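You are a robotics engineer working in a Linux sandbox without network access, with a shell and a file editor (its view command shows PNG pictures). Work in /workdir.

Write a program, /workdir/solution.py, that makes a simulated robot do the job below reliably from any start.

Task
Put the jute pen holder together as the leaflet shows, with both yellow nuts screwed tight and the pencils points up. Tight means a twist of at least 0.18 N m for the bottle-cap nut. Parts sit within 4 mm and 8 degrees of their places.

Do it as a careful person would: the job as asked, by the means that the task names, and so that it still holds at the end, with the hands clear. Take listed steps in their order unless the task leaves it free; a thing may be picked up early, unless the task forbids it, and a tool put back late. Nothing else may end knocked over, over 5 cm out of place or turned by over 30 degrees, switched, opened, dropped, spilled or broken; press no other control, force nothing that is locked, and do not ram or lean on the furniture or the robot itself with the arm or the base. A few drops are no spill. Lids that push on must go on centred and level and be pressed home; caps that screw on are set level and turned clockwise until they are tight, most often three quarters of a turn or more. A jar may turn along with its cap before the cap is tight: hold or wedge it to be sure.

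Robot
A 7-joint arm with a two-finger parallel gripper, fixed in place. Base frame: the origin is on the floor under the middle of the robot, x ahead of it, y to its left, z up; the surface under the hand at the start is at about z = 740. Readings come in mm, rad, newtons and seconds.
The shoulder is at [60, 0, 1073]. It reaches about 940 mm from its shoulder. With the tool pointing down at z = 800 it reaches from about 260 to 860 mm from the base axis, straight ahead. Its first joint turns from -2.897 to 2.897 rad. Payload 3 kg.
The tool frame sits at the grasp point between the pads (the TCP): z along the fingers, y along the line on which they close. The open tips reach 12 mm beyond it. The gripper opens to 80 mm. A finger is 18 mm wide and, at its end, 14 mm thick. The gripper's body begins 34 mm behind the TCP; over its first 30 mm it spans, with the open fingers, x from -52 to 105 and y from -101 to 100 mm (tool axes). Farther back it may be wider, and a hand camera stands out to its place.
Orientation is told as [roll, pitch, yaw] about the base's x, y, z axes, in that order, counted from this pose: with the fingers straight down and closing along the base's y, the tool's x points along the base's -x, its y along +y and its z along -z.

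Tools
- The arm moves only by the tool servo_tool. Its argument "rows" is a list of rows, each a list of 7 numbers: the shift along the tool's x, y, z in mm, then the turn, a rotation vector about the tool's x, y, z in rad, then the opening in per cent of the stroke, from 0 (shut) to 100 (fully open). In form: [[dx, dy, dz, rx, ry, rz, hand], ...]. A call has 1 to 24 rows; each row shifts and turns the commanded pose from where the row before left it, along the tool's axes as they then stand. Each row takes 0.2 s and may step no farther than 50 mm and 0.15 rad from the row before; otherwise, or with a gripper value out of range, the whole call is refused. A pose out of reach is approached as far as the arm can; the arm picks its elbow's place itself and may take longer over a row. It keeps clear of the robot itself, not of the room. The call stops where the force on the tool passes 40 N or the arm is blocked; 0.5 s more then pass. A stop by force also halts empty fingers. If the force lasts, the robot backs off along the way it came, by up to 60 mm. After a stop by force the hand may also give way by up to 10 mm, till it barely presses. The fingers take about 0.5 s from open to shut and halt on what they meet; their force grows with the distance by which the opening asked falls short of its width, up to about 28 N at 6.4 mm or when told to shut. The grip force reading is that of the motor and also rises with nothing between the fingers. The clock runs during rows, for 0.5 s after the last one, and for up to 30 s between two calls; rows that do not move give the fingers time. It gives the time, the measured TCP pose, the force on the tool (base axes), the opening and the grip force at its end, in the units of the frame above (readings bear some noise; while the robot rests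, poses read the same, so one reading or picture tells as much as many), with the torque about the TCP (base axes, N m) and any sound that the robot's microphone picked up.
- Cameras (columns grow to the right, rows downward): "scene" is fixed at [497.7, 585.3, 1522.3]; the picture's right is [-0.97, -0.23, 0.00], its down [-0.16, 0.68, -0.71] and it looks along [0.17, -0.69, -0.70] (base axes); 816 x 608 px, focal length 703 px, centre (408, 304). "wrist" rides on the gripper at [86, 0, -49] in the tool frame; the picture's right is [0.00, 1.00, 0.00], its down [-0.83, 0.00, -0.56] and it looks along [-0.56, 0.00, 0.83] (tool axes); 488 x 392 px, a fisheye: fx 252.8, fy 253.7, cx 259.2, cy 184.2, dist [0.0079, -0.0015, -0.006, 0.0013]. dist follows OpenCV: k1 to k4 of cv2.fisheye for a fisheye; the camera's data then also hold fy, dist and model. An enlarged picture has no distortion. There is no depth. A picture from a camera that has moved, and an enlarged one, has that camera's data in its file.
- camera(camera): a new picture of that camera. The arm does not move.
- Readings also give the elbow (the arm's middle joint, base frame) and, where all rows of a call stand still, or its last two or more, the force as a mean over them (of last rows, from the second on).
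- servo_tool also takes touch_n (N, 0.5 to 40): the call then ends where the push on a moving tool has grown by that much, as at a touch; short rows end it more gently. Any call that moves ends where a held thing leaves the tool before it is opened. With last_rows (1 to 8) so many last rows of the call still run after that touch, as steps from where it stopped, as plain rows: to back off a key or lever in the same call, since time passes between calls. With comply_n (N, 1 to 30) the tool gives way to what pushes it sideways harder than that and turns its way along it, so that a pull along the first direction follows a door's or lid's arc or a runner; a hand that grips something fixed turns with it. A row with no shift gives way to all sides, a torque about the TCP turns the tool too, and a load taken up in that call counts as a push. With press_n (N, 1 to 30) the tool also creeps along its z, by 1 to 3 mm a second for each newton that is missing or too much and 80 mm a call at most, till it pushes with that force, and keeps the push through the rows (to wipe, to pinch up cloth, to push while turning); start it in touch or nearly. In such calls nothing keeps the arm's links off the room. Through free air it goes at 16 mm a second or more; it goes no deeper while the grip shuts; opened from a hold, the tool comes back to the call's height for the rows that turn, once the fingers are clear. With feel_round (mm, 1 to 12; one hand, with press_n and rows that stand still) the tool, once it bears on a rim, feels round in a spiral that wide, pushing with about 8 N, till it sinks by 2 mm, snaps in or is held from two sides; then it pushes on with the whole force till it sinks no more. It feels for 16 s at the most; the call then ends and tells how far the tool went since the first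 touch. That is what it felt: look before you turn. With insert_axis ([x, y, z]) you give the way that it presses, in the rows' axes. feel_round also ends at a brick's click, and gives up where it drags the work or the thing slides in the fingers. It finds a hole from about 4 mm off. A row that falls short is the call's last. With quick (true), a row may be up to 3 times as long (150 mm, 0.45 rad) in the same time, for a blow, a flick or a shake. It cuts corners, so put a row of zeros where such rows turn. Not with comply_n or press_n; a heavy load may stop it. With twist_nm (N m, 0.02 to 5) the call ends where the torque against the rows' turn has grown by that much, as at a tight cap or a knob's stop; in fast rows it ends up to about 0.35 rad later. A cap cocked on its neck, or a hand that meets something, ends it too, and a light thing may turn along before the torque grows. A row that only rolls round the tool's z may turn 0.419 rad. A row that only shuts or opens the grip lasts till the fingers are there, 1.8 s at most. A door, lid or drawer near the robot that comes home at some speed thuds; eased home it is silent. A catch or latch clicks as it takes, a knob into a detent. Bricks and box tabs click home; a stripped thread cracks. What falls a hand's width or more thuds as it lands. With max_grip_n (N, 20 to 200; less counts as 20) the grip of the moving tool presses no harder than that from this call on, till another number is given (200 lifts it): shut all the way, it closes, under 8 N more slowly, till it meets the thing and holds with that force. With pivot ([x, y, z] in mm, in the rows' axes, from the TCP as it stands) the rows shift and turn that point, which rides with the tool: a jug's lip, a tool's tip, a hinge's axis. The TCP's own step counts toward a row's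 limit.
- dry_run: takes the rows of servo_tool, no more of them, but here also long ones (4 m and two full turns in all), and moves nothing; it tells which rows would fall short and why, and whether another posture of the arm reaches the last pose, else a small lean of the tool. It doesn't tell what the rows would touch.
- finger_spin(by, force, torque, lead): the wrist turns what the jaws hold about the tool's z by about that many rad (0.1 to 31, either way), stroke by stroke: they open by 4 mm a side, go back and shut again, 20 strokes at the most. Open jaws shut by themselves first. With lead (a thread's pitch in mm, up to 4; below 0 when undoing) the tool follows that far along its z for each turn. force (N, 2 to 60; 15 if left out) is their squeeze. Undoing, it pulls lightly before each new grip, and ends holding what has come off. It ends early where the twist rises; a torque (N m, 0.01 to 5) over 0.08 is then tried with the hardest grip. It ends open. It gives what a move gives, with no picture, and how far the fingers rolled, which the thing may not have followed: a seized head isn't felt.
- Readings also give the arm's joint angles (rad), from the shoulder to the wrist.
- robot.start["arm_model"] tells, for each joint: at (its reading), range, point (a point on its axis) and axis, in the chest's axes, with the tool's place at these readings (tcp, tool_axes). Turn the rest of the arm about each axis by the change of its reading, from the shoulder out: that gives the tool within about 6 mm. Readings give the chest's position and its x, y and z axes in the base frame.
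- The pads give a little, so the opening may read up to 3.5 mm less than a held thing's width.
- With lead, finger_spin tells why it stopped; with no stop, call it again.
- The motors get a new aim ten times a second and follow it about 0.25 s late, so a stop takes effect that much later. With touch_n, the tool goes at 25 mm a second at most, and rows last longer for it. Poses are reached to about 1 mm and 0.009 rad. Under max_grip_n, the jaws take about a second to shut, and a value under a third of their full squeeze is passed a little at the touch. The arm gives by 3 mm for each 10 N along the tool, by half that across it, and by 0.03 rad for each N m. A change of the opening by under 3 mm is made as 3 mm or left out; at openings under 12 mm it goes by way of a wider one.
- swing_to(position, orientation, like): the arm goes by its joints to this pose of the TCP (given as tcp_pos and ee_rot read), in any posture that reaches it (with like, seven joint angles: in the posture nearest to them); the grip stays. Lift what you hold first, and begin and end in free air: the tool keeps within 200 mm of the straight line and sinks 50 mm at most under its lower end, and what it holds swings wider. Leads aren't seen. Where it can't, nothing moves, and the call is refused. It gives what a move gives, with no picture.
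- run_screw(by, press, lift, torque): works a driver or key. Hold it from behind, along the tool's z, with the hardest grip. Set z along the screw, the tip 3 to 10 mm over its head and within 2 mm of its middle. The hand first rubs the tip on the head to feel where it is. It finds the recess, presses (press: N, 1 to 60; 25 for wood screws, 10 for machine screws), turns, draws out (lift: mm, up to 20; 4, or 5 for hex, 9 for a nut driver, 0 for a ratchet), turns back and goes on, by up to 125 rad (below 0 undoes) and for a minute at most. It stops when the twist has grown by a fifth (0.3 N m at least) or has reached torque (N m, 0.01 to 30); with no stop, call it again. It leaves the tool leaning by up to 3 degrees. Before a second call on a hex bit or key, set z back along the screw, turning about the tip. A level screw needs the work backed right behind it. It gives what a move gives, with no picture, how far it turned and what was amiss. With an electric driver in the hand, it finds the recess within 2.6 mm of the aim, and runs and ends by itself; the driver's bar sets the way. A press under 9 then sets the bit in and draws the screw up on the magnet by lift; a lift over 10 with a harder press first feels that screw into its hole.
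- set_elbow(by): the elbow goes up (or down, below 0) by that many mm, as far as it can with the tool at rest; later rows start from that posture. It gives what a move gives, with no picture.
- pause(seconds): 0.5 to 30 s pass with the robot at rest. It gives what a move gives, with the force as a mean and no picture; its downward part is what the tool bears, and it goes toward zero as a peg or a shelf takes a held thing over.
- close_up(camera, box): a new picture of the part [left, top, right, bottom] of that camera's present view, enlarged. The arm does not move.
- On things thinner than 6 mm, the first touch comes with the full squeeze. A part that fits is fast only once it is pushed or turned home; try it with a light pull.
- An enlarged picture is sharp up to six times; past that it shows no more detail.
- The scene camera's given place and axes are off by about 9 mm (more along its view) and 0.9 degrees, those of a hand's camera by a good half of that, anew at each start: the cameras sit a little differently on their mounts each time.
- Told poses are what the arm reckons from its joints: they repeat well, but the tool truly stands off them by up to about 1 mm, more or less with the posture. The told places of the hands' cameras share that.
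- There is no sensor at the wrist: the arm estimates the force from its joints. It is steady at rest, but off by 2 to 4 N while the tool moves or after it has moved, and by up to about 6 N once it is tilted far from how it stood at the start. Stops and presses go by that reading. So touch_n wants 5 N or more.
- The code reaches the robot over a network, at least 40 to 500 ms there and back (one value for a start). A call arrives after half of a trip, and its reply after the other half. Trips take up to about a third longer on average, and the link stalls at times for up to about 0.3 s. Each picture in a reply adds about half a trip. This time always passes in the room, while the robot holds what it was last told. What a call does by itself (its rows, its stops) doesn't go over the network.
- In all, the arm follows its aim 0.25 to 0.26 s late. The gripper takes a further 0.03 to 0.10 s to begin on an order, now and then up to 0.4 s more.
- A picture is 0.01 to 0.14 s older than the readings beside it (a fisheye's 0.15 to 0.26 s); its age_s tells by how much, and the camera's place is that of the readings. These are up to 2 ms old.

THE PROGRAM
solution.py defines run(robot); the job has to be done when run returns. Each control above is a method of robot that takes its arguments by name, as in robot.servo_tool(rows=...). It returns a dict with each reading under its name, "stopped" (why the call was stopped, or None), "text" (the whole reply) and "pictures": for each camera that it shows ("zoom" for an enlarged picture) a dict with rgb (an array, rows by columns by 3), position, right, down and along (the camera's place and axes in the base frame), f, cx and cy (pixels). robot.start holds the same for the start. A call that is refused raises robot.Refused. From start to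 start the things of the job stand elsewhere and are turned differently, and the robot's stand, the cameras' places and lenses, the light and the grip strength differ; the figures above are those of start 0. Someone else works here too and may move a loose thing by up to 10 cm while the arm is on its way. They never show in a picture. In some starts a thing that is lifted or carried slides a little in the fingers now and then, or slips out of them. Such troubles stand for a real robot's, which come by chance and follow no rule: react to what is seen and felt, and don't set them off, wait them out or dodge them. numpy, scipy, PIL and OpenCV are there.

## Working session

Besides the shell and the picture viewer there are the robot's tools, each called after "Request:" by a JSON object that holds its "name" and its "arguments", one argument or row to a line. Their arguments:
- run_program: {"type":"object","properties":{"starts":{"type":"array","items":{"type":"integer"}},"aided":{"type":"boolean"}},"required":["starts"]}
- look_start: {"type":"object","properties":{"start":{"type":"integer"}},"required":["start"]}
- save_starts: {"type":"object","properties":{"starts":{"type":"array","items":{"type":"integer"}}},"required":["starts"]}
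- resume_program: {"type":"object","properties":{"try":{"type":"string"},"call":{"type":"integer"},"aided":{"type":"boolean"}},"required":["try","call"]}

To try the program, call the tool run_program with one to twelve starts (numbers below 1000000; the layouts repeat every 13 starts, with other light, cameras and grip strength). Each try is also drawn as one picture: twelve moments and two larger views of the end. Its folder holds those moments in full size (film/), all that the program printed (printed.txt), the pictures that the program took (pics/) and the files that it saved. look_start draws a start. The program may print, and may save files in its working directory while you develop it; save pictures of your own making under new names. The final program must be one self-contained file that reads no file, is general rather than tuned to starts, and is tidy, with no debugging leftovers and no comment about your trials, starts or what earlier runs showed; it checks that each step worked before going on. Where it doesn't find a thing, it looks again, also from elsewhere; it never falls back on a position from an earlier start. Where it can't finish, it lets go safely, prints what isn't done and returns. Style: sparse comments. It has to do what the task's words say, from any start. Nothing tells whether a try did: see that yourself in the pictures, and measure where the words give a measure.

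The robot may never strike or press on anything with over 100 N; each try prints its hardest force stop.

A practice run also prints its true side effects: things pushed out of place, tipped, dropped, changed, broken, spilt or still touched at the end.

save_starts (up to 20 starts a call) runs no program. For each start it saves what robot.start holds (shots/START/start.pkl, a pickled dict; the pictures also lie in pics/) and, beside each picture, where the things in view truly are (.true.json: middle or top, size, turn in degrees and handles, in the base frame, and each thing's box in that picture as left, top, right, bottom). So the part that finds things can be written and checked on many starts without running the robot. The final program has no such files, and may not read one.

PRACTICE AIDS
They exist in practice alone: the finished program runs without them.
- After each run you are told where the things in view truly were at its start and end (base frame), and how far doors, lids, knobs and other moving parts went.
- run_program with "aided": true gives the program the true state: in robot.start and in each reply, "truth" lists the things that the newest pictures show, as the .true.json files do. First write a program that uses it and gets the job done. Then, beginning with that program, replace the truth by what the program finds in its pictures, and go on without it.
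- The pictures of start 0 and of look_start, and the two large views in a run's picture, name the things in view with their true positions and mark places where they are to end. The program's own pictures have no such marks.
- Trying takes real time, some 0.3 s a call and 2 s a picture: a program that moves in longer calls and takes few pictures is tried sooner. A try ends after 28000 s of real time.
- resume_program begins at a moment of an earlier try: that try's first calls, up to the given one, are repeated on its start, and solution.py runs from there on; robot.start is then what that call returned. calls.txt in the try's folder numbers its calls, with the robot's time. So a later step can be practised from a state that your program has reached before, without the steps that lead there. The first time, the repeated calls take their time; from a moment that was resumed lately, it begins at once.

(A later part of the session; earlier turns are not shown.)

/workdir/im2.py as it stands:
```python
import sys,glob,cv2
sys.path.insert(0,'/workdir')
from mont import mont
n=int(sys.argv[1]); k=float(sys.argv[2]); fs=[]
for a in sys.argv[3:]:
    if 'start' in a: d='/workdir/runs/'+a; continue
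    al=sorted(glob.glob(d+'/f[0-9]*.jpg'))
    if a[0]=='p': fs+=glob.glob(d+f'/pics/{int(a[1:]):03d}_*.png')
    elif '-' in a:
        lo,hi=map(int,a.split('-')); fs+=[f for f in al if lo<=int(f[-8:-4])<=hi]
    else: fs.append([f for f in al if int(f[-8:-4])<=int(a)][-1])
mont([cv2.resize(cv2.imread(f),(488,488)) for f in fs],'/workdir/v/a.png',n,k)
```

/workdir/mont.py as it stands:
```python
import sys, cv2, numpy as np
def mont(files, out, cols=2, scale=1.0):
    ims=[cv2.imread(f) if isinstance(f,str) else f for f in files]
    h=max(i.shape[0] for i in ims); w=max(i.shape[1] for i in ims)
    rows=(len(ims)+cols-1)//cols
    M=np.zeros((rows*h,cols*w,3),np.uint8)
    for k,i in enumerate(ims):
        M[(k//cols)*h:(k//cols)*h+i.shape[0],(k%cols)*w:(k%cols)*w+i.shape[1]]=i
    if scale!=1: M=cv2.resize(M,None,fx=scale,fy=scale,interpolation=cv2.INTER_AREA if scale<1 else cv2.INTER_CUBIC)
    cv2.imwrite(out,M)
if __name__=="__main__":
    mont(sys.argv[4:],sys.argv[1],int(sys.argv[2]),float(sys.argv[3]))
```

Request:
{"name": "run_program", "arguments": {
  "starts": [6,11,1,12,4,8],
  "aided": true
}}

```text
start 6: the program ran to its end; ended at 440 s after 219 calls; force stops 0; side effects: none; picture: runs/022_start6/film.png
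truly, at the start (base frame, mm): marble pen holder base middle [517.0, 451.0, 773.0], turned -83.0 degrees; tall twine-wound can middle [303.0, 542.0, 798.0], turned 152.0 degrees; short twine-wound can middle [318.0, 667.0, 775.0], turned -55.0 degrees; white cotton reel middle [548.0, 632.0, 757.0], turned -8.0 degrees; white cotton reel middle [515.0, 710.0, 757.0], turned -127.0 degrees; plywood yoke middle [637.0, 457.0, 758.0], turned -88.0 degrees; red bangle middle [295.0, 455.0, 746.0], turned -94.0 degrees; green bangle middle [318.0, 342.0, 746.0], turned 82.0 degrees; green bangle middle [491.0, 187.0, 746.0], turned 69.0 degrees; red bangle middle [830.0, 216.0, 746.0], turned -9.0 degrees; orange divider middle [591.0, 660.0, 772.0], turned -88.0 degrees; blue divider middle [635.0, 662.0, 772.0], turned -88.0 degrees; red colouring pencil middle [622.0, 237.0, 758.0], turned -178.0 degrees; yellow colouring pencil middle [656.0, 238.0, 758.0], turned 2.0 degrees; blue colouring pencil middle [584.0, 235.0, 758.0], turned 2.0 degrees; bottle-cap nut middle [383.0, 531.0, 747.0], turned 92.0 degrees
truly, at the end (base frame, mm): marble pen holder base middle [517.0, 451.0, 773.0], turned -83.0 degrees; short twine-wound can middle [389.0, 630.0, 775.0], turned 103.0 degrees; white cotton reel middle [549.0, 633.0, 757.0], turned -8.0 degrees; white cotton reel middle [515.0, 710.0, 757.0], turned -127.0 degrees; plywood yoke middle [637.0, 457.0, 758.0], turned -88.0 degrees; red bangle middle [295.0, 455.0, 746.0], turned -94.0 degrees; green bangle middle [318.0, 342.0, 746.0], turned 82.0 degrees; green bangle middle [491.0, 187.0, 746.0], turned 69.0 degrees; red bangle middle [830.0, 216.0, 746.0], turned -9.0 degrees; orange divider middle [591.0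, 660.0, 772.0], turned -88.0 degrees; blue divider middle [635.0, 662.0, 772.0], turned -88.0 degrees; red colouring pencil middle [622.0, 237.0, 758.0], turned -178.0 degrees; yellow colouring pencil middle [656.0, 238.0, 758.0], turned 2.0 degrees; blue colouring pencil middle [584.0, 235.0, 758.0], turned 2.0 degrees; bottle-cap nut middle [397.0, 260.0, 747.0], turned -6.0 degrees; bottle-cap nut middle [427.0, 66.0, 747.0], turned -168.0 degrees
calls 219 clock 440.2 left 18 setbacks 2

start 11: the program ran to its end; ended at 336 s after 181 calls; force stops 0; side effects: none; picture: runs/022_start11/film.png
truly, at the start (base frame, mm): marble pen holder base middle [566.0, 252.0, 773.0], turned -97.0 degrees; tall twine-wound can middle [400.0, 438.0, 798.0], turned -172.0 degrees; short twine-wound can middle [432.0, 538.0, 775.0], turned 77.0 degrees; white cotton reel middle [580.0, 511.0, 757.0], turned -33.0 degrees; white cotton reel middle [484.0, 396.0, 757.0], turned 178.0 degrees; plywood yoke middle [680.0, 243.0, 758.0], turned -95.0 degrees; red bangle middle [348.0, 220.0, 746.0], turned 129.0 degrees; green bangle middle [375.0, 71.0, 746.0], turned 172.0 degrees; green bangle middle [769.0, 17.0, 746.0], turned -63.0 degrees; red bangle middle [483.0, 56.0, 746.0], turned 164.0 degrees; orange divider middle [661.0, 451.0, 772.0], turned -95.0 degrees; blue divider middle [704.0, 447.0, 772.0], turned -95.0 degrees; red colouring pencil middle [637.0, 27.0, 758.0], turned 175.0 degrees; yellow colouring pencil middle [671.0, 24.0, 758.0], turned -5.0 degrees; blue colouring pencil middle [600.0, 30.0, 758.0], turned -5.0 degrees; bottle-cap nut middle [565.0, 426.0, 747.0], turned -174.0 degrees
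truly, at the end (base frame, mm): marble pen holder base middle [566.0, 252.0, 773.0], turned -97.0 degrees; tall twine-wound can middle [400.0, 438.0, 798.0], turned -172.0 degrees; short twine-wound can middle [363.0, 567.0, 765.0], turned 112.0 degrees; white cotton reel middle [580.0, 511.0, 757.0], turned -33.0 degrees; white cotton reel middle [344.0, 347.0, 754.0], turned 16.0 degrees; plywood yoke middle [680.0, 243.0, 758.0], turned -95.0 degrees; red bangle middle [348.0, 220.0, 746.0], turned 129.0 degrees; green bangle middle [375.0, 71.0, 746.0], turned 172.0 degrees; green bangle middle [769.0, 17.0, 746.0], turned -63.0 degrees; red bangle middle [483.0, 56.0, 746.0], turned 164.0 degrees; orange divider middle [661.0, 451.0, 772.0], turned -95.0 degrees; blue divider middle [704.0, 447.0, 772.0], turned -95.0 degrees; red colouring pencil middle [637.0, 27.0, 758.0], turned 175.0 degrees; yellow colouring pencil middle [671.0, 24.0, 758.0], turned -5.0 degrees; blue colouring pencil middle [600.0, 30.0, 758.0], turned -5.0 degrees; bottle-cap nut middle [315.0, 346.0, 747.0], turned -51.0 degrees
calls 181 clock 336.0 left 18 setbacks 5

start 1: the program ran to its end; ended at 381 s after 221 calls; force stops 0; side effects: none; picture: runs/022_start1/film.png
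truly, at the start (base frame, mm): marble pen holder base middle [281.0, -543.0, 773.0], turned 176.0 degrees; tall twine-wound can middle [551.0, -402.0, 798.0], turned 43.0 degrees; short twine-wound can middle [478.0, -555.0, 775.0], turned -91.0 degrees; white cotton reel middle [353.0, -367.0, 757.0], turned 56.0 degrees; white cotton reel middle [553.0, -591.0, 757.0], turned 168.0 degrees; plywood yoke middle [278.0, -686.0, 758.0], turned 178.0 degrees; red bangle middle [113.0, -444.0, 746.0], turned -2.0 degrees; green bangle middle [68.0, -548.0, 746.0], turned 11.0 degrees; green bangle middle [-15.0, -701.0, 746.0], turned -96.0 degrees; red bangle middle [129.0, -315.0, 746.0], turned 60.0 degrees; orange divider middle [485.0, -658.0, 772.0], turned 178.0 degrees; blue divider middle [483.0, -702.0, 772.0], turned 178.0 degrees; red colouring pencil middle [60.0, -653.0, 758.0], turned 88.0 degrees; yellow colouring pencil middle [59.0, -688.0, 758.0], turned -92.0 degrees; blue colouring pencil middle [62.0, -616.0, 758.0], turned -92.0 degrees; bottle-cap nut middle [264.0, -408.0, 747.0], turned 65.0 degrees
truly, at the end (base frame, mm): marble pen holder base middle [281.0, -543.0, 773.0], turned 176.0 degrees; tall twine-wound can middle [551.0, -402.0, 798.0], turned 43.0 degrees; short twine-wound can middle [478.0, -555.0, 775.0], turned -91.0 degrees; white cotton reel middle [353.0, -367.0, 757.0], turned 56.0 degrees; white cotton reel middle [553.0, -591.0, 757.0], turned 168.0 degrees; plywood yoke middle [279.0, -690.0, 758.0], turned -2.0 degrees; red bangle middle [113.0, -444.0, 746.0], turned -2.0 degrees; green bangle middle [68.0, -548.0, 746.0], turned 11.0 degrees; green bangle middle [-15.0, -701.0, 746.0], turned -96.0 degrees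; red bangle middle [129.0, -315.0, 746.0], turned 60.0 degrees; orange divider middle [485.0, -658.0, 772.0], turned 178.0 degrees; blue divider middle [483.0, -702.0, 772.0], turned 178.0 degrees; red colouring pencil middle [60.0, -653.0, 758.0], turned 88.0 degrees; yellow colouring pencil middle [59.0, -688.0, 758.0], turned -92.0 degrees; blue colouring pencil middle [62.0, -616.0, 758.0], turned -92.0 degrees; bottle-cap nut middle [264.0, -408.0, 747.0], turned 65.0 degrees
calls 221 clock 381.0 left 18 setbacks 4

start 12: the program ran to its end; ended at 380 s after 217 calls; force stops 0; side effects: none; picture: runs/022_start12/film.png
truly, at the start (base frame, mm): marble pen holder base middle [534.0, 326.0, 773.0], turned -84.0 degrees; tall twine-wound can middle [434.0, 558.0, 798.0], turned -88.0 degrees; short twine-wound can middle [532.0, 551.0, 775.0], turned -34.0 degrees; white cotton reel middle [301.0, 450.0, 757.0], turned -87.0 degrees; white cotton reel middle [316.0, 539.0, 757.0], turned 3.0 degrees; plywood yoke middle [678.0, 336.0, 758.0], turned -87.0 degrees; red bangle middle [464.0, 84.0, 746.0], turned -85.0 degrees; green bangle middle [360.0, 181.0, 746.0], turned 138.0 degrees; green bangle middle [323.0, 71.0, 746.0], turned 148.0 degrees; red bangle middle [554.0, 128.0, 746.0], turned -120.0 degrees; orange divider middle [629.0, 539.0, 772.0], turned -87.0 degrees; blue divider middle [673.0, 541.0, 772.0], turned -87.0 degrees; red colouring pencil middle [667.0, 116.0, 758.0], turned -177.0 degrees; yellow colouring pencil middle [701.0, 118.0, 758.0], turned 3.0 degrees; blue colouring pencil middle [629.0, 114.0, 758.0], turned 3.0 degrees; bottle-cap nut middle [665.0, 643.0, 747.0], turned -3.0 degrees
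truly, at the end (base frame, mm): marble pen holder base middle [534.0, 326.0, 773.0], turned -84.0 degrees; tall twine-wound can middle [434.0, 558.0, 798.0], turned -88.0 degrees; short twine-wound can middle [532.0, 551.0, 775.0], turned -34.0 degrees; white cotton reel middle [301.0, 450.0, 757.0], turned -87.0 degrees; white cotton reel middle [316.0, 539.0, 757.0], turned 3.0 degrees; plywood yoke middle [680.0, 336.0, 758.0], turned -86.0 degrees; red bangle middle [464.0, 84.0, 746.0], turned -85.0 degrees; green bangle middle [360.0, 181.0, 746.0], turned 138.0 degrees; green bangle middle [323.0, 71.0, 746.0], turned 148.0 degrees; red bangle middle [554.0, 128.0, 746.0], turned -120.0 degrees; orange divider middle [629.0, 539.0, 772.0], turned -87.0 degrees; blue divider middle [673.0, 541.0, 772.0], turned -87.0 degrees; red colouring pencil middle [667.0, 116.0, 758.0], turned -177.0 degrees; yellow colouring pencil middle [701.0, 118.0, 758.0], turned 3.0 degrees; blue colouring pencil middle [629.0, 114.0, 758.0], turned 3.0 degrees; bottle-cap nut middle [665.0, 643.0, 747.0], turned -3.0 degrees
calls 217 clock 379.9 left 18 setbacks 3

start 4: the program ran to its end; ended at 207 s after 110 calls; force stops 0; side effects: ph nut1 is still touched; picture: runs/022_start4/film.png
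truly, at the start (base frame, mm): marble pen holder base middle [488.0, 563.0, 773.0], turned -55.0 degrees; tall twine-wound can middle [261.0, 650.0, 798.0], turned -169.0 degrees; short twine-wound can middle [348.0, 542.0, 775.0], turned -25.0 degrees; white cotton reel middle [283.0, 441.0, 757.0], turned 63.0 degrees; white cotton reel middle [341.0, 744.0, 757.0], turned -2.0 degrees; plywood yoke middle [588.0, 630.0, 758.0], turned -52.0 degrees; red bangle middle [372.0, 332.0, 746.0], turned -95.0 degrees; green bangle middle [455.0, 266.0, 746.0], turned -116.0 degrees; green bangle middle [589.0, 413.0, 746.0], turned 35.0 degrees; red bangle middle [628.0, 328.0, 746.0], turned -116.0 degrees; orange divider middle [432.0, 769.0, 772.0], turned -52.0 degrees; blue divider middle [467.0, 796.0, 772.0], turned -52.0 degrees; red colouring pencil middle [704.0, 442.0, 758.0], turned -142.0 degrees; yellow colouring pencil middle [731.0, 463.0, 758.0], turned 38.0 degrees; blue colouring pencil middle [674.0, 419.0, 758.0], turned 38.0 degrees; bottle-cap nut middle [185.0, 744.0, 747.0], turned -125.0 degrees
truly, at the end (base frame, mm): marble pen holder base middle [488.0, 563.0, 773.0], turned -55.0 degrees; tall twine-wound can middle [261.0, 650.0, 798.0], turned -169.0 degrees; short twine-wound can middle [348.0, 542.0, 775.0], turned -25.0 degrees; white cotton reel middle [283.0, 441.0, 757.0], turned 63.0 degrees; white cotton reel middle [341.0, 744.0, 757.0], turned -2.0 degrees; plywood yoke middle [588.0, 630.0, 758.0], turned -52.0 degrees; red bangle middle [372.0, 332.0, 746.0], turned -95.0 degrees; green bangle middle [455.0, 266.0, 746.0], turned -116.0 degrees; green bangle middle [589.0, 413.0, 746.0], turned 35.0 degrees; red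 bangle middle [628.0, 328.0, 746.0], turned -116.0 degrees; orange divider middle [432.0, 769.0, 772.0], turned -52.0 degrees; blue divider middle [467.0, 796.0, 772.0], turned -52.0 degrees; red colouring pencil middle [704.0, 442.0, 758.0], turned -142.0 degrees; yellow colouring pencil middle [731.0, 463.0, 758.0], turned 38.0 degrees; blue colouring pencil middle [674.0, 419.0, 758.0], turned 38.0 degrees; bottle-cap nut middle [185.0, 744.0, 747.0], turned -125.0 degrees
calls 110 clock 207.1 left 18 setbacks 5

start 8: the program ran to its end; ended at 342 s after 218 calls; force stops 1, the hardest at 49 N; side effects: ph tall is still touched; picture: runs/022_start8/film.png
truly, at the start (base frame, mm): marble pen holder base middle [591.0, 185.0, 773.0], turned -88.0 degrees; tall twine-wound can middle [344.0, 453.0, 798.0], turned -23.0 degrees; short twine-wound can middle [596.0, 483.0, 775.0], turned -33.0 degrees; white cotton reel middle [702.0, 475.0, 757.0], turned -173.0 degrees; white cotton reel middle [415.0, 22.0, 757.0], turned -138.0 degrees; plywood yoke middle [708.0, 182.0, 758.0], turned -83.0 degrees; red bangle middle [527.0, -107.0, 746.0], turned -113.0 degrees; green bangle middle [513.0, -234.0, 746.0], turned -117.0 degrees; green bangle middle [419.0, 93.0, 746.0], turned -73.0 degrees; red bangle middle [624.0, -115.0, 746.0], turned 89.0 degrees; orange divider middle [647.0, 381.0, 772.0], turned -83.0 degrees; blue divider middle [690.0, 387.0, 772.0], turned -83.0 degrees; red colouring pencil middle [711.0, -38.0, 758.0], turned -173.0 degrees; yellow colouring pencil middle [745.0, -34.0, 758.0], turned 7.0 degrees; blue colouring pencil middle [673.0, -43.0, 758.0], turned 7.0 degrees; bottle-cap nut middle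 [404.0, 349.0, 747.0], turned -31.0 degrees
truly, at the end (base frame, mm): marble pen holder base middle [591.0, 185.0, 773.0], turned -88.0 degrees; tall twine-wound can middle [333.0, 470.0, 863.0], turned -39.0 degrees; short twine-wound can middle [596.0, 483.0, 775.0], turned -33.0 degrees; white cotton reel middle [702.0, 475.0, 757.0], turned -173.0 degrees; white cotton reel middle [415.0, 22.0, 757.0], turned -138.0 degrees; plywood yoke middle [708.0, 182.0, 758.0], turned -83.0 degrees; red bangle middle [527.0, -107.0, 746.0], turned -113.0 degrees; green bangle middle [513.0, -234.0, 746.0], turned -117.0 degrees; green bangle middle [419.0, 93.0, 746.0], turned -73.0 degrees; red bangle middle [624.0, -115.0, 746.0], turned 89.0 degrees; orange divider middle [647.0, 381.0, 772.0], turned -83.0 degrees; blue divider middle [690.0, 387.0, 772.0], turned -83.0 degrees; red colouring pencil middle [389.0, -282.0, 744.0], turned -89.0 degrees; yellow colouring pencil middle [745.0, -34.0, 758.0], turned 7.0 degrees; blue colouring pencil middle [673.0, -43.0, 758.0], turned 7.0 degrees; bottle-cap nut middle [476.0, 380.0, 747.0], turned -31.0 degrees
calls 218 clock 342.4 left 18 setbacks 7
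```

```bash
cd /workdir; for s in 6 11 1 12 4 8; do echo "#### $s"; grep -v "fit \|truth err\|grip (\|^    \(base\|[a-z]\)\|^ *[~^]" runs/022_start$s/log.txt | sed -n '6,$p' | cut -c1-210 | grep -v "move ok.*touch\|^  File\|STATE\|put seat\|taken"; done
```

```text
#### 6
[  59  116.9] === STEP lay the nut [
[  76  154.6]   lowered foot 24.3 F [-0.4, 0.8, 7.2]
[  79  159.4]   SEARCH nut [398.84 259.79 756.04]
[  86  168.4]     candidates nut [(1.62, [399, 269, 756]), (0.85, [394, 268, 748]), (0.57, [646, 258, 756]), (0.56, [648, 228, 756]), (0.53, [645, 288, 756])] TRUTH [([398.0, 268.0, 754.0], -92.0, 90)]
[  95  182.7]   CONFIRM True nut [398.6 268.7 754.3] tilt 90 TRUTH [([398.0, 268.0, 754.0], -92.0, 90)]
[ 115  216.2]   planning direct [2.2, np.float64(0.2)]
[ 128  238.0] REFUSED swing_to it found no way there; nothing moved
[ 135  254.4]   lowered foot 8.5 F [-0.9, -0.1, -0.2]
[ 148  278.0]   CONFIRM True nut [397.3 260.9 747.1] tilt 0 TRUTH [([397.0, 260.0, 747.0], -6.0, 0)]
[ 148  278.0] === STEP lay the short can [
[ 166  313.6]   lowered foot 24.4 F [0.7, 2.1, 1.9]
[ 169  318.4]   SEARCH short can [386.34 632.28 766.02]
[ 176  329.9]     candidates short can [(1.42, [386, 634, 766]), (0.67, [306, 595, 766]), (0.66, [339, 511, 766]), (0.25, [663, 326, 766]), (0.2, [643, 366, 766])] TRUTH [([386.0, 633.0, 765.0], -90.0, 90)]
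[ 185  344.1]   CONFIRM True short can [385.5 634.5 765.3] tilt 90 TRUTH [([386.0, 633.0, 765.0], -90.0, 90)]
[ 185  344.1]   planning direct [2.9, np.float64(0.8)]
[ 204  386.1]       move STOP err [1.   0.   3.41] mrad [ 2.  3. -0.] F [0.6, 0.2, 2.3] touch
[ 204  386.1]   lowered foot 1.4 F [0.6, 0.2, 2.3]
[ 216  404.0]   CONFIRM True short can [389.  631.1 775.5] tilt 0 TRUTH [([389.0, 630.0, 775.0], 103.0, 0)]
[ 216  404.0] === STEP lay the reel [
[ 216  404.0]   planning rough=False False 11.5s
[ 216  404.0]   planning rough=False False 11.2s
[ 216  404.0]   planning rough=False True 11.2s
[ 219  440.2]   stopped: stopped in row 5: the arm was blocked; the commanded pose is now the measured one F [-3.0, -0.4, -1.4] T [-0.24, -0.43, 0.24]
[ 219  440.2] !!! SETBACK the way was blocked
[ 219  440.2] SETBACK-exc er(th, plan[1], 0.58)
<run_path>.Setback: the way was blocked

#### 11
[  59   96.5] === STEP lay the nut [
[  76  143.7]       move STOP err [ 0.   -0.1   1.05] mrad [1. 2. 2.] F [-0.9, -1.4, 1.8] touch
[  76  143.7]   lowered foot 24.4 F [-0.9, -1.4, 1.8]
[  79  147.4]   SEARCH nut [325.27 345.64 755.33]
[  86  155.0]     candidates nut [(1.6, [346, 324, 747]), (0.96, [348, 323, 755])] TRUTH [([347.0, 326.0, 747.0], -47.0, 0)]
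[  95  166.7]   CONFIRM True nut [346.7 325.2 746.8] tilt 0 TRUTH [([347.0, 326.0, 747.0], -47.0, 0)]
[ 115  193.3]   planning direct [0.0, np.float64(0.0)]
[ 131  213.8]       move STOP err [-0.2   0.    1.05] mrad [0. 0. 0.] F [0.5, -1.2, 1.2] touch
[ 131  213.8]   lowered foot 0.4 F [0.5, -1.2, 1.2]
[ 144  231.0]   CONFIRM True nut [325.8 345.8 746.4] tilt 0 TRUTH [([326.0, 346.0, 747.0], -47.0, 0)]
[ 144  231.0] === STEP lay the short can [
[ 162  275.3]   lowered foot 24.5 F [0.0, -0.9, 1.4]
[ 165  279.3]   SEARCH short can [362.77 563.15 765.31]
[ 165  279.3] !!! SETBACK no free way was found
[ 165  279.3] SETBACK-exc self.overview(near - aside), []
    (first, _), *stops = self.route(goal, joints, sky, points)
<run_path>.Setback: no free way was found

[ 165  279.3] === STEP lay the reel [
[ 177  332.1]   stopped: the held thing left the tool; the commanded pose is now the measured one F [0.0, -0.4, 2.1] T [0.12, 0.1, 0.14]
[ 177  332.1]   SOUND heard: thud
[ 180  334.8] !!! SETBACK the reel slipped out
[ 181  336.0] SETBACK-exc Traceback (most recent call last):
AttributeError: 'NoneType' object has no attribute 'pose'

[ 181  336.0] !!! SETBACK (error) Traceback (most recent call last):
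AttributeError: 'NoneType' object has no attribute 'pose'

#### 1
[  61   96.6] === STEP lay the nut [
[  72  127.6] REFUSED swing_to it found no way there; nothing moved
[  79  142.3]   lowered foot 22.9 F [-1.7, 1.6, -0.4]
[  82  145.8]   SEARCH nut [ 455.98 -338.35  756.03]
[  89  153.3]     candidates nut [(1.49, [453, -337, 756]), (1.05, [453, -338, 748]), (0.0, [264, -409, 748]), (0.0, [268, -408, 756]), (0.0, [270, -407, 756])] TRUTH [([264.0, -408.0, 747.0], 65.0, 0)]
[  98  164.5]   CONFIRM False nut [ 453.2 -337.3  755.6] tilt 90 TRUTH [([264.0, -408.0, 747.0], 65.0, 0)]
[ 103  171.5]     candidates nut [(1.7, [453, -337, 756]), (1.04, [451, -340, 748]), (0.24, [276, -405, 756]), (0.0, [265, -409, 748]), (0.0, [269, -408, 756])] TRUTH [([264.0, -408.0, 747.0], 65.0, 0)]
[ 107  177.8]     candidates nut [(1.7, [453, -337, 756]), (0.98, [452, -338, 748]), (0.68, [87, -679, 756]), (0.53, [111, -679, 756]), (0.5, [44, -683, 748])] TRUTH [([264.0, -408.0, 747.0], 65.0, 0)]
[ 116  191.3]   CONFIRM False nut [  86.5 -678.6  755.6] tilt 90 TRUTH [([264.0, -408.0, 747.0], 65.0, 0)]
[ 121  198.6]     candidates nut [(1.58, [453, -338, 756]), (0.75, [457, -335, 748]), (0.0, [263, -408, 748]), (0.0, [267, -411, 756])] TRUTH [([264.0, -408.0, 747.0], 65.0, 0)]
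[ 125  204.8]     candidates nut [(1.26, [452, -339, 756]), (0.85, [456, -337, 748]), (0.49, [31, -685, 756]), (0.48, [24, -685, 748]), (0.47, [109, -685, 756])] TRUTH [([264.0, -408.0, 747.0], 65.0, 0)]
[ 129  212.2]     candidates nut [(0.62, [111, -683, 756]), (0.48, [24, -687, 748]), (0.47, [27, -679, 756]), (0.44, [66, -679, 756]), (0.43, [108, -686, 748])] TRUTH [([264.0, -408.0, 747.0], 65.0, 0)]
[ 138  224.3]   CONFIRM False nut [ 110.5 -682.7  755.6] tilt 90 TRUTH [([264.0, -408.0, 747.0], 65.0, 0)]
[ 143  230.2]     candidates nut [(0.61, [27, -680, 756]), (0.45, [104, -686, 756]), (0.3, [24, -685, 748]), (0.06, [-163, -584, 756]), (-0.13, [-164, -582, 748])] TRUTH [([264.0, -408.0, 747.0], 65.0, 0)]
[ 152  241.8]   CONFIRM False nut [  26.9 -679.7  755.6] tilt 90 TRUTH [([264.0, -408.0, 747.0], 65.0, 0)]
[ 152  241.8] !!! SETBACK the nut is not to be found
[ 152  241.8] SETBACK-exc Traceback (most recent call last):
<run_path>.Setback: the nut is not to be found

[ 152  241.8] === STEP lay the orange divider [
[ 152  241.8] SETBACK-exc Traceback (most recent call last):
StopIteration

[ 152  241.8] !!! SETBACK (error) Traceback (most recent call last):
StopIteration

[ 152  241.8] === STEP lay the yoke [
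[ 170  298.1]   lowered foot 0.4 F [0.1, 1.6, 1.8]
[ 173  302.0]   SEARCH yoke [-151.52 -378.35  742.8 ]
[ 180  311.8]     candidates yoke [(1.72, [-150, -380, 743]), (0.93, [-150, -379, 759]), (0.47, [-89, -362, 743]), (0.47, [-89, -396, 743]), (0.34, [-88, -368, 759])] TRUTH [([-149.0, -379.0, 742.0], -179.0, 0)
[ 189  326.4]   CONFIRM True yoke [-149.5 -379.   742.8] tilt 0 TRUTH [([-149.0, -379.0, 742.0], -179.0, 0)]
[ 189  326.4]   planning direct [3.0, np.float64(0.3)]
[ 208  362.5]   lowered foot 16.1 F [-1.0, 0.5, 3.3]
[ 221  381.0]   CONFIRM True yoke [ 278.4 -690.1  759.2] tilt 0 TRUTH [([279.0, -690.0, 758.0], -2.0, 0)]
#### 12
[  57  102.4] === STEP lay the nut [
[  68  128.2] REFUSED swing_to it found no way there; nothing moved
[  72  137.4] !!! SETBACK the nut has slid in the fingers
[  80  148.8]   lowered foot 27.2 F [-1.3, -2.6, 0.1]
[  83  153.0]   SEARCH nut [379.58 308.22 755.  ]
[  90  160.8]     candidates nut [(1.56, [378, 275, 747]), (1.3, [661, 638, 755]), (0.95, [379, 272, 755]), (0.1, [636, 616, 755]), (0.02, [645, 630, 747])] TRUTH [([665.0, 643.0, 747.0], -3.0, 0)]
[  99  173.2]   CONFIRM True nut [378.8 275.3 746. ] tilt 0 TRUTH [([665.0, 643.0, 747.0], -3.0, 0)]
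[ 119  201.8]   planning direct [0.0, np.float64(0.0)]
[ 135  224.0]   lowered foot 0.3 F [0.6, -0.4, 3.3]
[ 148  242.0]   CONFIRM True nut [377.1 306.7 746.9] tilt 0 TRUTH [([665.0, 643.0, 747.0], -3.0, 0)]
[ 148  242.0] === STEP lay the orange divider [
[ 148  242.0] SETBACK-exc Traceback (most recent call last):
StopIteration

[ 148  242.0] !!! SETBACK (error) Traceback (most recent call last):
StopIteration

[ 148  242.0] === STEP lay the yoke [
[ 166  299.2]   lowered foot 3.0 F [0.1, 0.6, -0.1]
[ 169  303.2]   SEARCH yoke [ 422.08 -176.78  741.77]
[ 176  312.8]     candidates yoke [(1.55, [424, -178, 742]), (0.86, [422, -176, 758]), (0.33, [457, -122, 742]), (0.28, [476, -142, 742]), (0.22, [449, -118, 758])] TRUTH [([423.0, -177.0, 742.0], -130.0, 0)]
[ 185  327.0]   CONFIRM True yoke [ 423.4 -176.7  742.3] tilt 0 TRUTH [([423.0, -177.0, 742.0], -130.0, 0)]
[ 185  327.0]   planning direct [3.0, np.float64(0.4)]
[ 204  360.3]   lowered foot 16.5 F [0.3, 0.0, 1.3]
[ 217  379.9]   CONFIRM True yoke [679.3 336.7 758.1] tilt 0 TRUTH [([680.0, 336.0, 758.0], -86.0, 0)]
#### 4
[  55   98.0] === STEP lay the nut [
[  66  134.8] REFUSED swing_to it found no way there; nothing moved
[  68  140.9]       move ok err [ 21.9  -14.56 -34.56] mrad [-41. 120. -56.] F [0.3, -0.1, 0.9] 
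[  68  140.9] !!! SETBACK the way was blocked
[  69  140.9] REFUSED swing_to it found no way there; nothing moved
[  70  142.2]       move ok err [ 21.5  -14.16  44.54] mrad [-41. 120. -56.] F [0.2, -0.2, 0.9] 
[  70  142.2] !!! SETBACK the way was blocked
[  71  142.2] REFUSED swing_to it found no way there; nothing moved
[  72  143.3]       move ok err [ 20.3  -14.46  43.44] mrad [-40. 112. -56.] F [1.0, -0.5, 0.8] 
[  72  143.3] !!! SETBACK the way was blocked
[  72  143.3]   SEARCH nut [414.76 456.48 745.77]
[  78  152.0]     candidates nut [(0.52, [621, 607, 746]), (0.5, [611, 605, 754]), (0.42, [650, 639, 746]), (0.34, [662, 647, 754]), (0.31, [636, 626, 754])] TRUTH [([185.0, 744.0, 747.0], -125.0, 0)]
[  80  155.7]     candidates nut [(0.52, [620, 607, 746]), (0.5, [563, 661, 754]), (0.49, [685, 499, 754]), (0.44, [607, 601, 754]), (0.42, [649, 638, 746])] TRUTH [([185.0, 744.0, 747.0], -125.0, 0)]
[  84  162.6]     candidates nut [(0.54, [694, 493, 754]), (0.5, [706, 485, 754]), (0.46, [720, 465, 754]), (0.46, [746, 424, 754]), (0.45, [696, 498, 746])] TRUTH [([185.0, 744.0, 747.0], -125.0, 0)]
[  88  171.0]     candidates nut [(0.53, [723, 463, 754]), (0.48, [689, 495, 754]), (0.39, [697, 499, 746]), (0.39, [741, 431, 754]), (0.39, [706, 485, 754])] TRUTH [([185.0, 744.0, 747.0], -125.0, 0)]
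[  92  179.8]     candidates nut [(0.12, [260, 833, 754]), (0.12, [327, 819, 754]), (0.12, [284, 816, 754]), (0.03, [337, 835, 746]), (0.02, [259, 838, 746])] TRUTH [([185.0, 744.0, 747.0], -125.0, 0)]
[  96  186.1]     candidates nut [(0.75, [710, 471, 754]), (0.48, [692, 492, 754]), (0.34, [709, 489, 746]), (-0.21, [616, 1016, 754]), (-0.3, [552, 1061, 746])] TRUTH [([185.0, 744.0, 747.0], -125.0, 0)]
[ 105  200.0]   CONFIRM False nut [709.6 471.2 754.3] tilt 90 TRUTH [([185.0, 744.0, 747.0], -125.0, 0)]
[ 110  207.1]     candidates nut [(0.41, [693, 492, 754]), (0.4, [742, 429, 754]), (0.33, [903, 340, 754]), (0.01, [796, 225, 746]), (-0.24, [954, 277, 754])] TRUTH [([185.0, 744.0, 747.0], -125.0, 0), ([679.0,
[ 110  207.1] !!! SETBACK the nut is not to be found
[ 110  207.1] SETBACK-exc Traceback (most recent call last):
<run_path>.Setback: the nut is not to be found

#### 8
[  59   97.4] === STEP lay the nut [
[  63  106.6]   SEARCH nut [403.78 348.65 740.05]
[  70  115.8]     candidates nut [(1.72, [476, 379, 747]), (0.96, [472, 380, 755]), (0.0, [488, 133, 747]), (0.0, [495, 130, 747]), (0.0, [493, 134, 755])] TRUTH [([476.0, 380.0, 747.0], -31.0, 0)]
[  79  127.5]   CONFIRM True nut [476.1 379.7 746.7] tilt 0 TRUTH [([476.0, 380.0, 747.0], -31.0, 0)]
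[  97  166.8]   lowered foot 23.5 F [0.7, 0.7, 1.7]
[ 100  170.4]   SEARCH nut [438.04 215.65 755.47]
[ 107  177.5]     candidates nut [(1.8, [444, 211, 755]), (1.05, [441, 207, 747]), (0.59, [731, -17, 755]), (0.48, [729, 1, 755]), (0.16, [729, 23, 755])] TRUTH [([476.0, 380.0, 747.0], -31.0, 0)]
[ 116  189.0]   CONFIRM True nut [444.1 210.6 754.4] tilt 90 TRUTH [([476.0, 380.0, 747.0], -31.0, 0)]
[ 136  215.9]   planning direct [5.9, np.float64(0.3)]
[ 155  247.0]   lowered foot 11.9 F [0.2, 0.4, 0.2]
[ 168  267.0]   CONFIRM True nut [429.3 225.2 747.2] tilt 0 TRUTH [([476.0, 380.0, 747.0], -31.0, 0)]
[ 168  267.0] === STEP lay the red pencil [
[ 186  296.7]   lowered foot 12.5 F [-0.1, 0.7, 1.0]
[ 189  300.5]   SEARCH red pencil [ 385.6  -281.85  744.  ]
[ 196  307.4]     candidates red pencil [(1.76, [385, -283, 743]), (1.05, [384, -281, 758]), (1.05, [415, -282, 743]), (0.85, [357, -283, 743]), (0.77, [412, -281, 758])] TRUTH [([389.0, -282.0, 744.0], -89.0, 
[ 205  319.9]   CONFIRM True red pencil [ 386.2 -281.9  743.5] tilt 90 TRUTH [([389.0, -282.0, 744.0], -89.0, 90)]
[ 205  319.9]   planning direct None
[ 205  319.9] SETBACK-exc Traceback (most recent call last):
TypeError: 'NoneType' object is not subscriptable

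[ 205  319.9] !!! SETBACK (error) Traceback (most recent call last):
TypeError: 'NoneType' object is not subscriptable

[ 205  319.9] === STEP lay the tall can [
[ 217  341.6]   stopped: the force on the tool passed its limit at 49 N (the readings are from after the stop); the commanded pose is now the measured one F [0.0, 0.5, 0.1] T [-0.05, 0.12, 0.01]
[ 218  342.4] !!! SETBACK the way was blocked
[ 218  342.4] !!! SETBACK no free way was found
[ 218  342.4] !!! SETBACK no free way was found
[ 218  342.4]   SEARCH tall can [343.2  452.71 799.07]
[ 218  342.4] !!! SETBACK no free way was found
[ 218  342.4] SETBACK-exc self.overview(near - aside), []
    (first, _), *stops = self.route(goal, joints, sky, points)
<run_path>.Setback: no free way was found
```

```bash
cd /workdir && python im2.py 6 0.62 022_start6 90-116 022_start11 90-116 022_start8 110-137 022_start12 94-120 022_start1 90-99; grep "fit nut" runs/022_start1/log.txt | awk '$2==98' | cut -c1-110
```

```text
[  98  164.5]     fit nut            sh 0.58 d [ 0.01  1.05 -0.33] deg [ 0.  -0.  -0.5] 0.0s
[  98  164.5]     fit nut            sh 0.02 d [-10.71 -10.61  -0.01] deg [-0.   0.  23.5] 0.0s
[  98  164.5]     fit nut            sh 0.05 d [-14.17 -13.75  -0.04] deg [-0.   0.  -7.8] 0.0s
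[  98  164.5]     fit nut            sh 0.05 d [ 11.84 -14.81   0.1 ] deg [ 0.  -0.  15.6] 0.0s
[  98  164.5]     fit nut            sh 0.15 d [15.29  8.96 -0.36] deg [ 0. -0. 25.] 0.0s
[  98  164.5]     fit nut            sh 0.01 d [14.73 12.75 -0.01] deg [ -0.    0.  -27.2] 0.0s
[  98  164.5]     fit nut            sh 0.01 d [-2.51 11.88 -0.01] deg [ 0.  -0.  11.8] 0.0s
[  98  164.5]     fit nut            sh 0.21 d [ 0.55 -1.15 -0.03] deg [ 0. -0.  0.] 0.0s
[  98  164.5]     fit nut            sh 0.01 d [-7.72  8.15 -0.03] deg [ 0. -0. -0.] 0.0s
[  98  164.5]     fit nut            sh 0.05 d [ -2.6  -12.78  -0.01] deg [-0. -0.  0.] 0.0s
[  98  164.5]     fit nut            sh 0.02 d [ 9.28 -4.01  0.01] deg [-0. -0.  0.] 0.0s
[  98  164.5]     fit nut            sh 0.02 d [13.14  6.74 -0.03] deg [ 0.  0. -0.] 0.0s
[  98  164.5]     fit nut            sh 0.04 d [ 7.92 15.12  0.03] deg [-0.  0. -0.] 0.0s
[  98  164.5]     fit nut            sh 0.01 d [ 4.81 13.58 -0.  ] deg [ 0.  0. -0.] 0.0s
[  98  164.5]     fit nut            sh 0.60 d [ 0.53 -2.44 -6.04] deg [-7.4  7.2 -7.2] 0.0s
[  98  164.5]     fit nut            sh 0.60 d [ 0.53 -2.44 -6.04] deg [-7.4  7.2 -7.3] 0.0s
[  98  164.5]     fit nut            sh 0.10 d [-1.34 -1.29 -0.1 ] deg [-1.7 -3.2 -0. ] 0.0s
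[  98  164.5]     fit nut            sh 0.14 d [-0.49 -2.37 -3.03] deg [-0.   0.6  0.9] 0.0s
[  98  164.5]     fit nut            sh 0.60 d [ 0.54 -2.45 -6.05] deg [ 0.8 -0.9  6.7] 0.0s
[  98  164.5]     fit nut            sh 0.08 d [-0.26  0.28 -0.49] deg [ 0.2 -0.  -1.1] 0.0s
[  98  164.5]     fit nut            sh 0.16 d [ 1.42  4.96 -0.81] deg [1.5 0.9 2.4] 0.0s
[  98  164.5]     fit nut            sh 0.13 d [-0.38  0.52 -0.85] deg [1.7 4.4 3.4] 0.0s
[  98  164.5]     fit nut            sh 0.13 d [ 1.72 -0.02 -0.27] deg [-0.   0.1  1.1] 0.0s
[  98  164.5]     fit nut            sh 0.59 d [ 0.54 -2.44 -6.04] deg [  1.   -0.6 -13.2] 0.0s
[  98  164.5]     fit nut            sh 0.12 d [ 0.76  1.4  -0.76] deg [0.9 0.2 1.8] 0.0s
[  98  164.5]     fit nut            sh 0.14 d [ 4.07  1.49 -0.74] deg [-0.8 -0.9 -0.3] 0.0s
[  98  164.5]     fit nut            sh 0.44 d [-1.46 -1.91 -2.2 ] deg [-8.7  6.8 -6.6] 0.0s
[  98  164.5]     fit nut            sh 0.44 d [-1.46 -1.92 -2.21] deg [-8.7  6.8 -6.6] 0.0s
[  98  164.5]     fit nut            sh 0.13 d [ 0.88 -0.29 -1.09] deg [ 1.2 -1.3 -1.2] 0.0s
[  98  164.5]     fit nut            sh 0.16 d [ 0.41 -0.77 -1.64] deg [-0.3 -1.5 -3. ] 0.0s
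```

View /workdir/v/a.png

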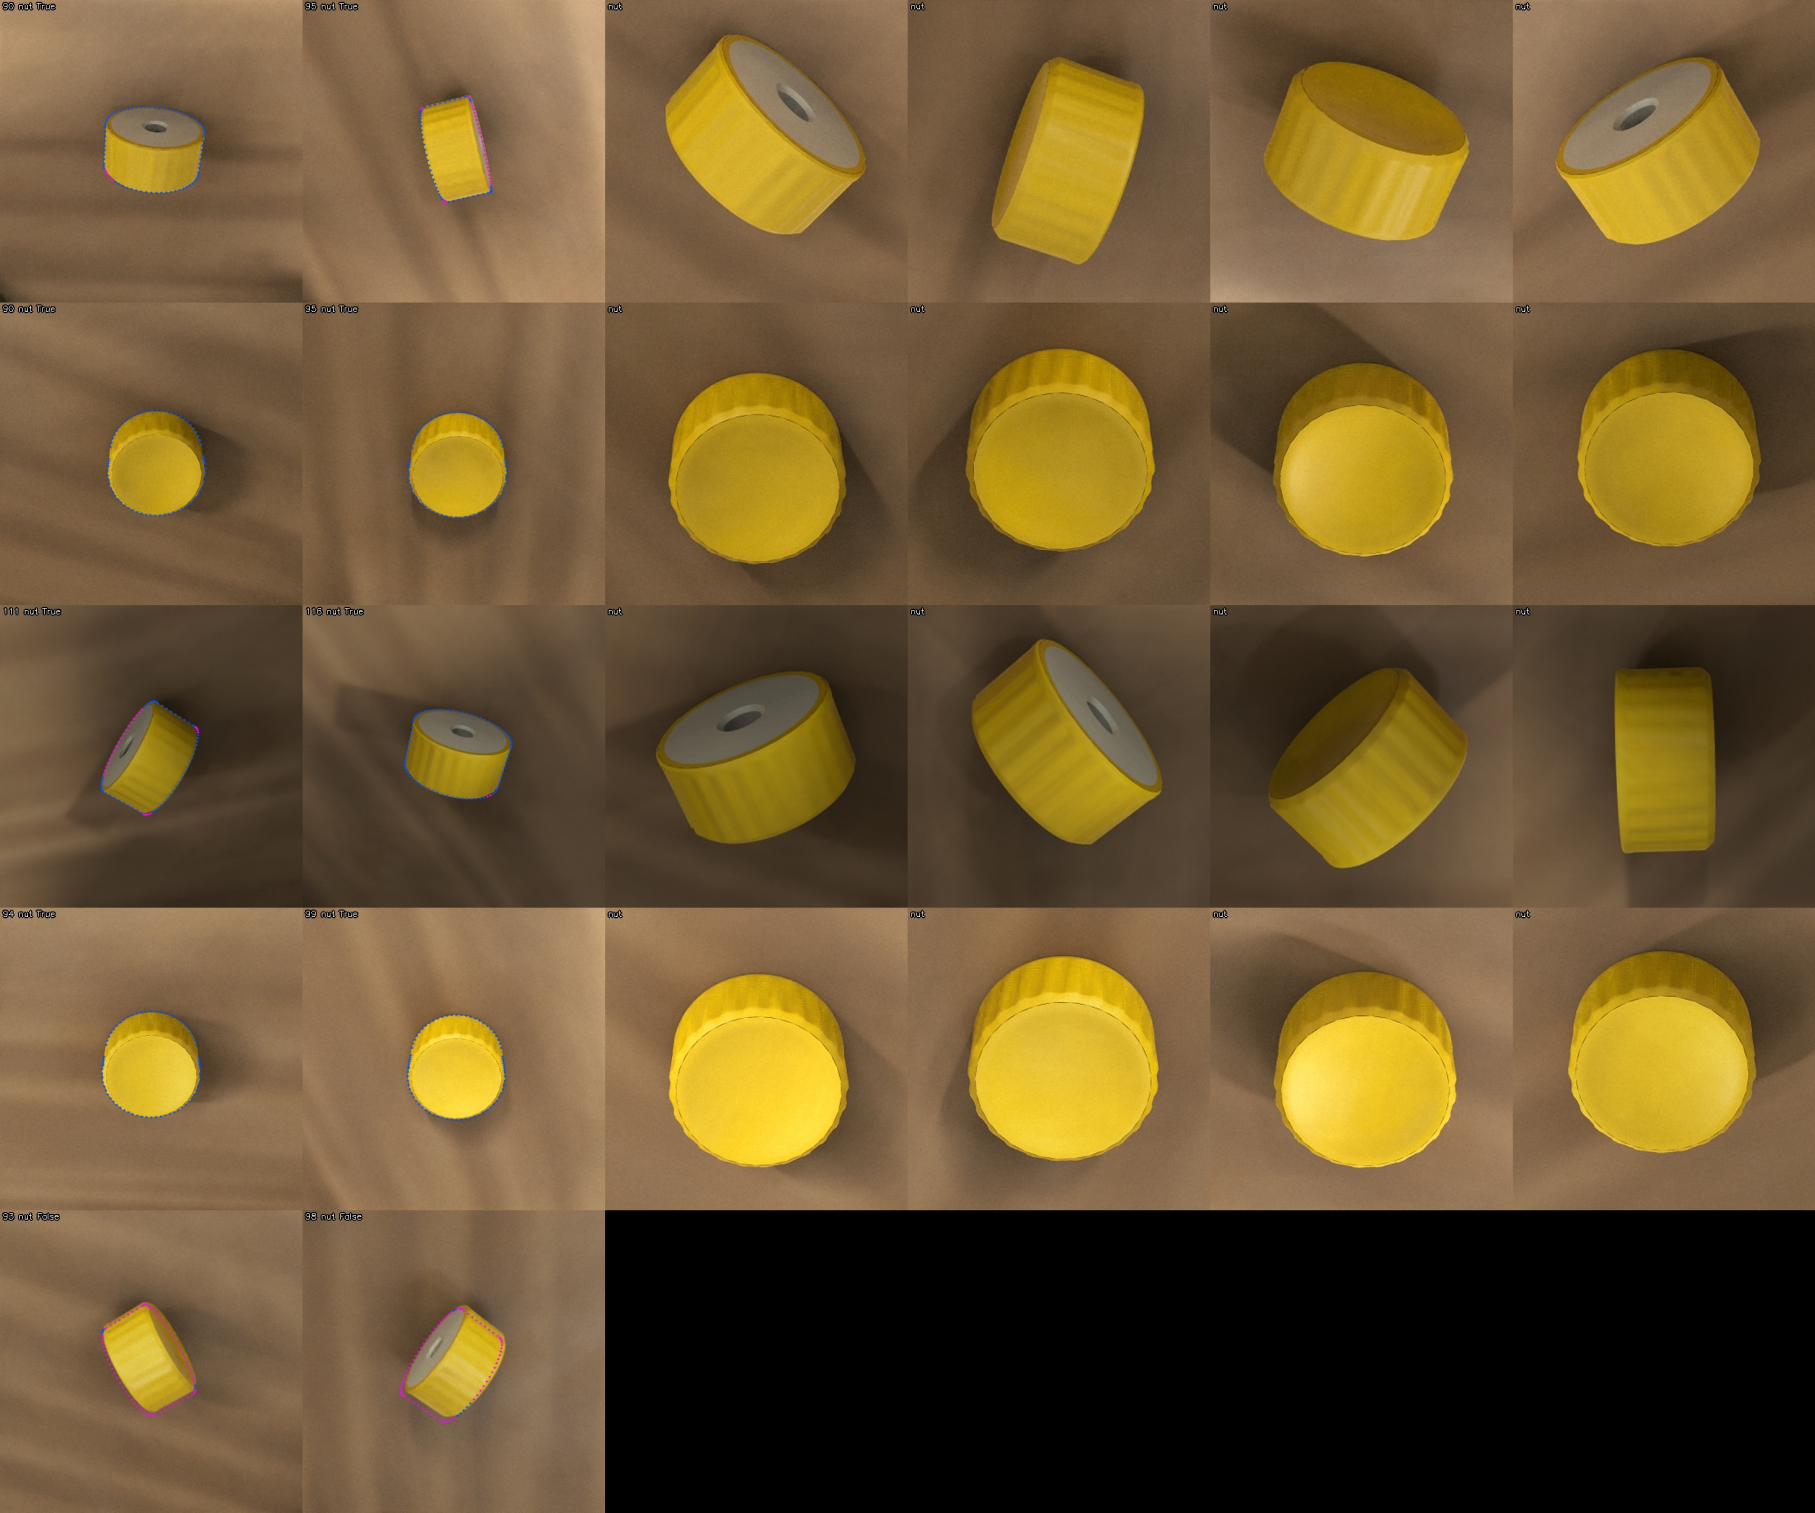

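```bash
cd /workdir && sed -n '155,168p' runs/022_start11/calls.txt | cut -c1-260; echo; sed -n '205,220p' runs/022_start8/calls.txt | cut -c1-260; echo; sed -n '60,74p' runs/022_start4/calls.txt | cut -c1-260; echo; tail -4 runs/022_start6/calls.txt | cut -c1-260; awk '$2>=206 || $1~/\[ *20[6-9]/' runs/022_start8/log.txt | grep "^\[" | tail -22 | cut -c1-200
```

```text
155 264.0 s servo_tool
156 267.5 s swing_to
157 268.3 s servo_tool
158 270.2 s servo_tool
159 270.3 s close_up
160 272.0 s servo_tool
161 273.7 s servo_tool
162 275.3 s servo_tool
163 276.5 s servo_tool
164 277.7 s servo_tool
165 279.3 s servo_tool
166 310.8 s servo_tool
167 315.2 s swing_to
168 315.9 s servo_tool

205 319.9 s close_up
206 325.0 s servo_tool
207 327.5 s swing_to
208 328.3 s servo_tool
209 329.5 s servo_tool
210 329.6 s close_up
211 331.0 s servo_tool
212 334.2 s servo_tool
213 335.4 s servo_tool
214 336.6 s servo_tool
215 338.1 s servo_tool
216 339.0 s servo_tool
217 341.6 s swing_to
218 342.4 s servo_tool

60 126.3 s servo_tool
61 128.7 s servo_tool
62 130.0 s servo_tool
63 131.2 s servo_tool
64 132.7 s servo_tool
65 134.8 s servo_tool
66 140.1 s servo_tool
67 140.9 s servo_tool
68 142.2 s servo_tool
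69 143.3 s servo_tool
70 147.3 s swing_to
71 148.1 s servo_tool
72 149.4 s servo_tool
73 149.6 s camera
74 152.0 s servo_tool

215 404.4 s close_up
216 437.3 s swing_to
217 438.4 s servo_tool
218 440.2 s servo_tool
[ 210  329.5]     fit tall can       sh 0.98 d [ 0.06 -0.05  0.17] deg [-0.  0.  0.] 0.0s
[ 210  329.5]         truth err [-0.8  -0.29  0.72] tilt 0 mine 0.0
[ 212  334.2]       move ok err [ 0.25 -0.05 -0.67] mrad [ 0.  5. -4.] F [0.0, 0.3, 1.8] touch
[ 213  335.4]       grip (36,) -> 37.0 5.5 F [-0.2, 0.1, 2.1]
[ 215  338.1]   taken width 37.0
[ 215  338.1]   put seat [-211.37 -326.22   25.2 ] c0.6 hd 89 op 58 rm 6.5 lift 0
[ 217  341.6]   stopped: the force on the tool passed its limit at 49 N (the readings are from after the stop); the commanded pose is now the measured one F [0.0, 0.5, 0.1] T [-0.05, 0.12, 0.01]
[ 218  342.4] !!! SETBACK the way was blocked
[ 218  342.4]   put seat [-211.37 -326.22   25.2 ] c0.6 hd 89 op 58 rm 6.5 lift 0
[ 218  342.4] !!! SETBACK no free way was found
[ 218  342.4]   put seat [-211.37 -326.22   25.2 ] c0.6 hd 89 op 58 rm 6.5 lift 0
[ 218  342.4] !!! SETBACK no free way was found
[ 218  342.4]   SEARCH tall can [343.2  452.71 799.07]
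[ 218  342.4] !!! SETBACK no free way was found
[ 218  342.4] SETBACK-exc self.overview(near - aside), []
```

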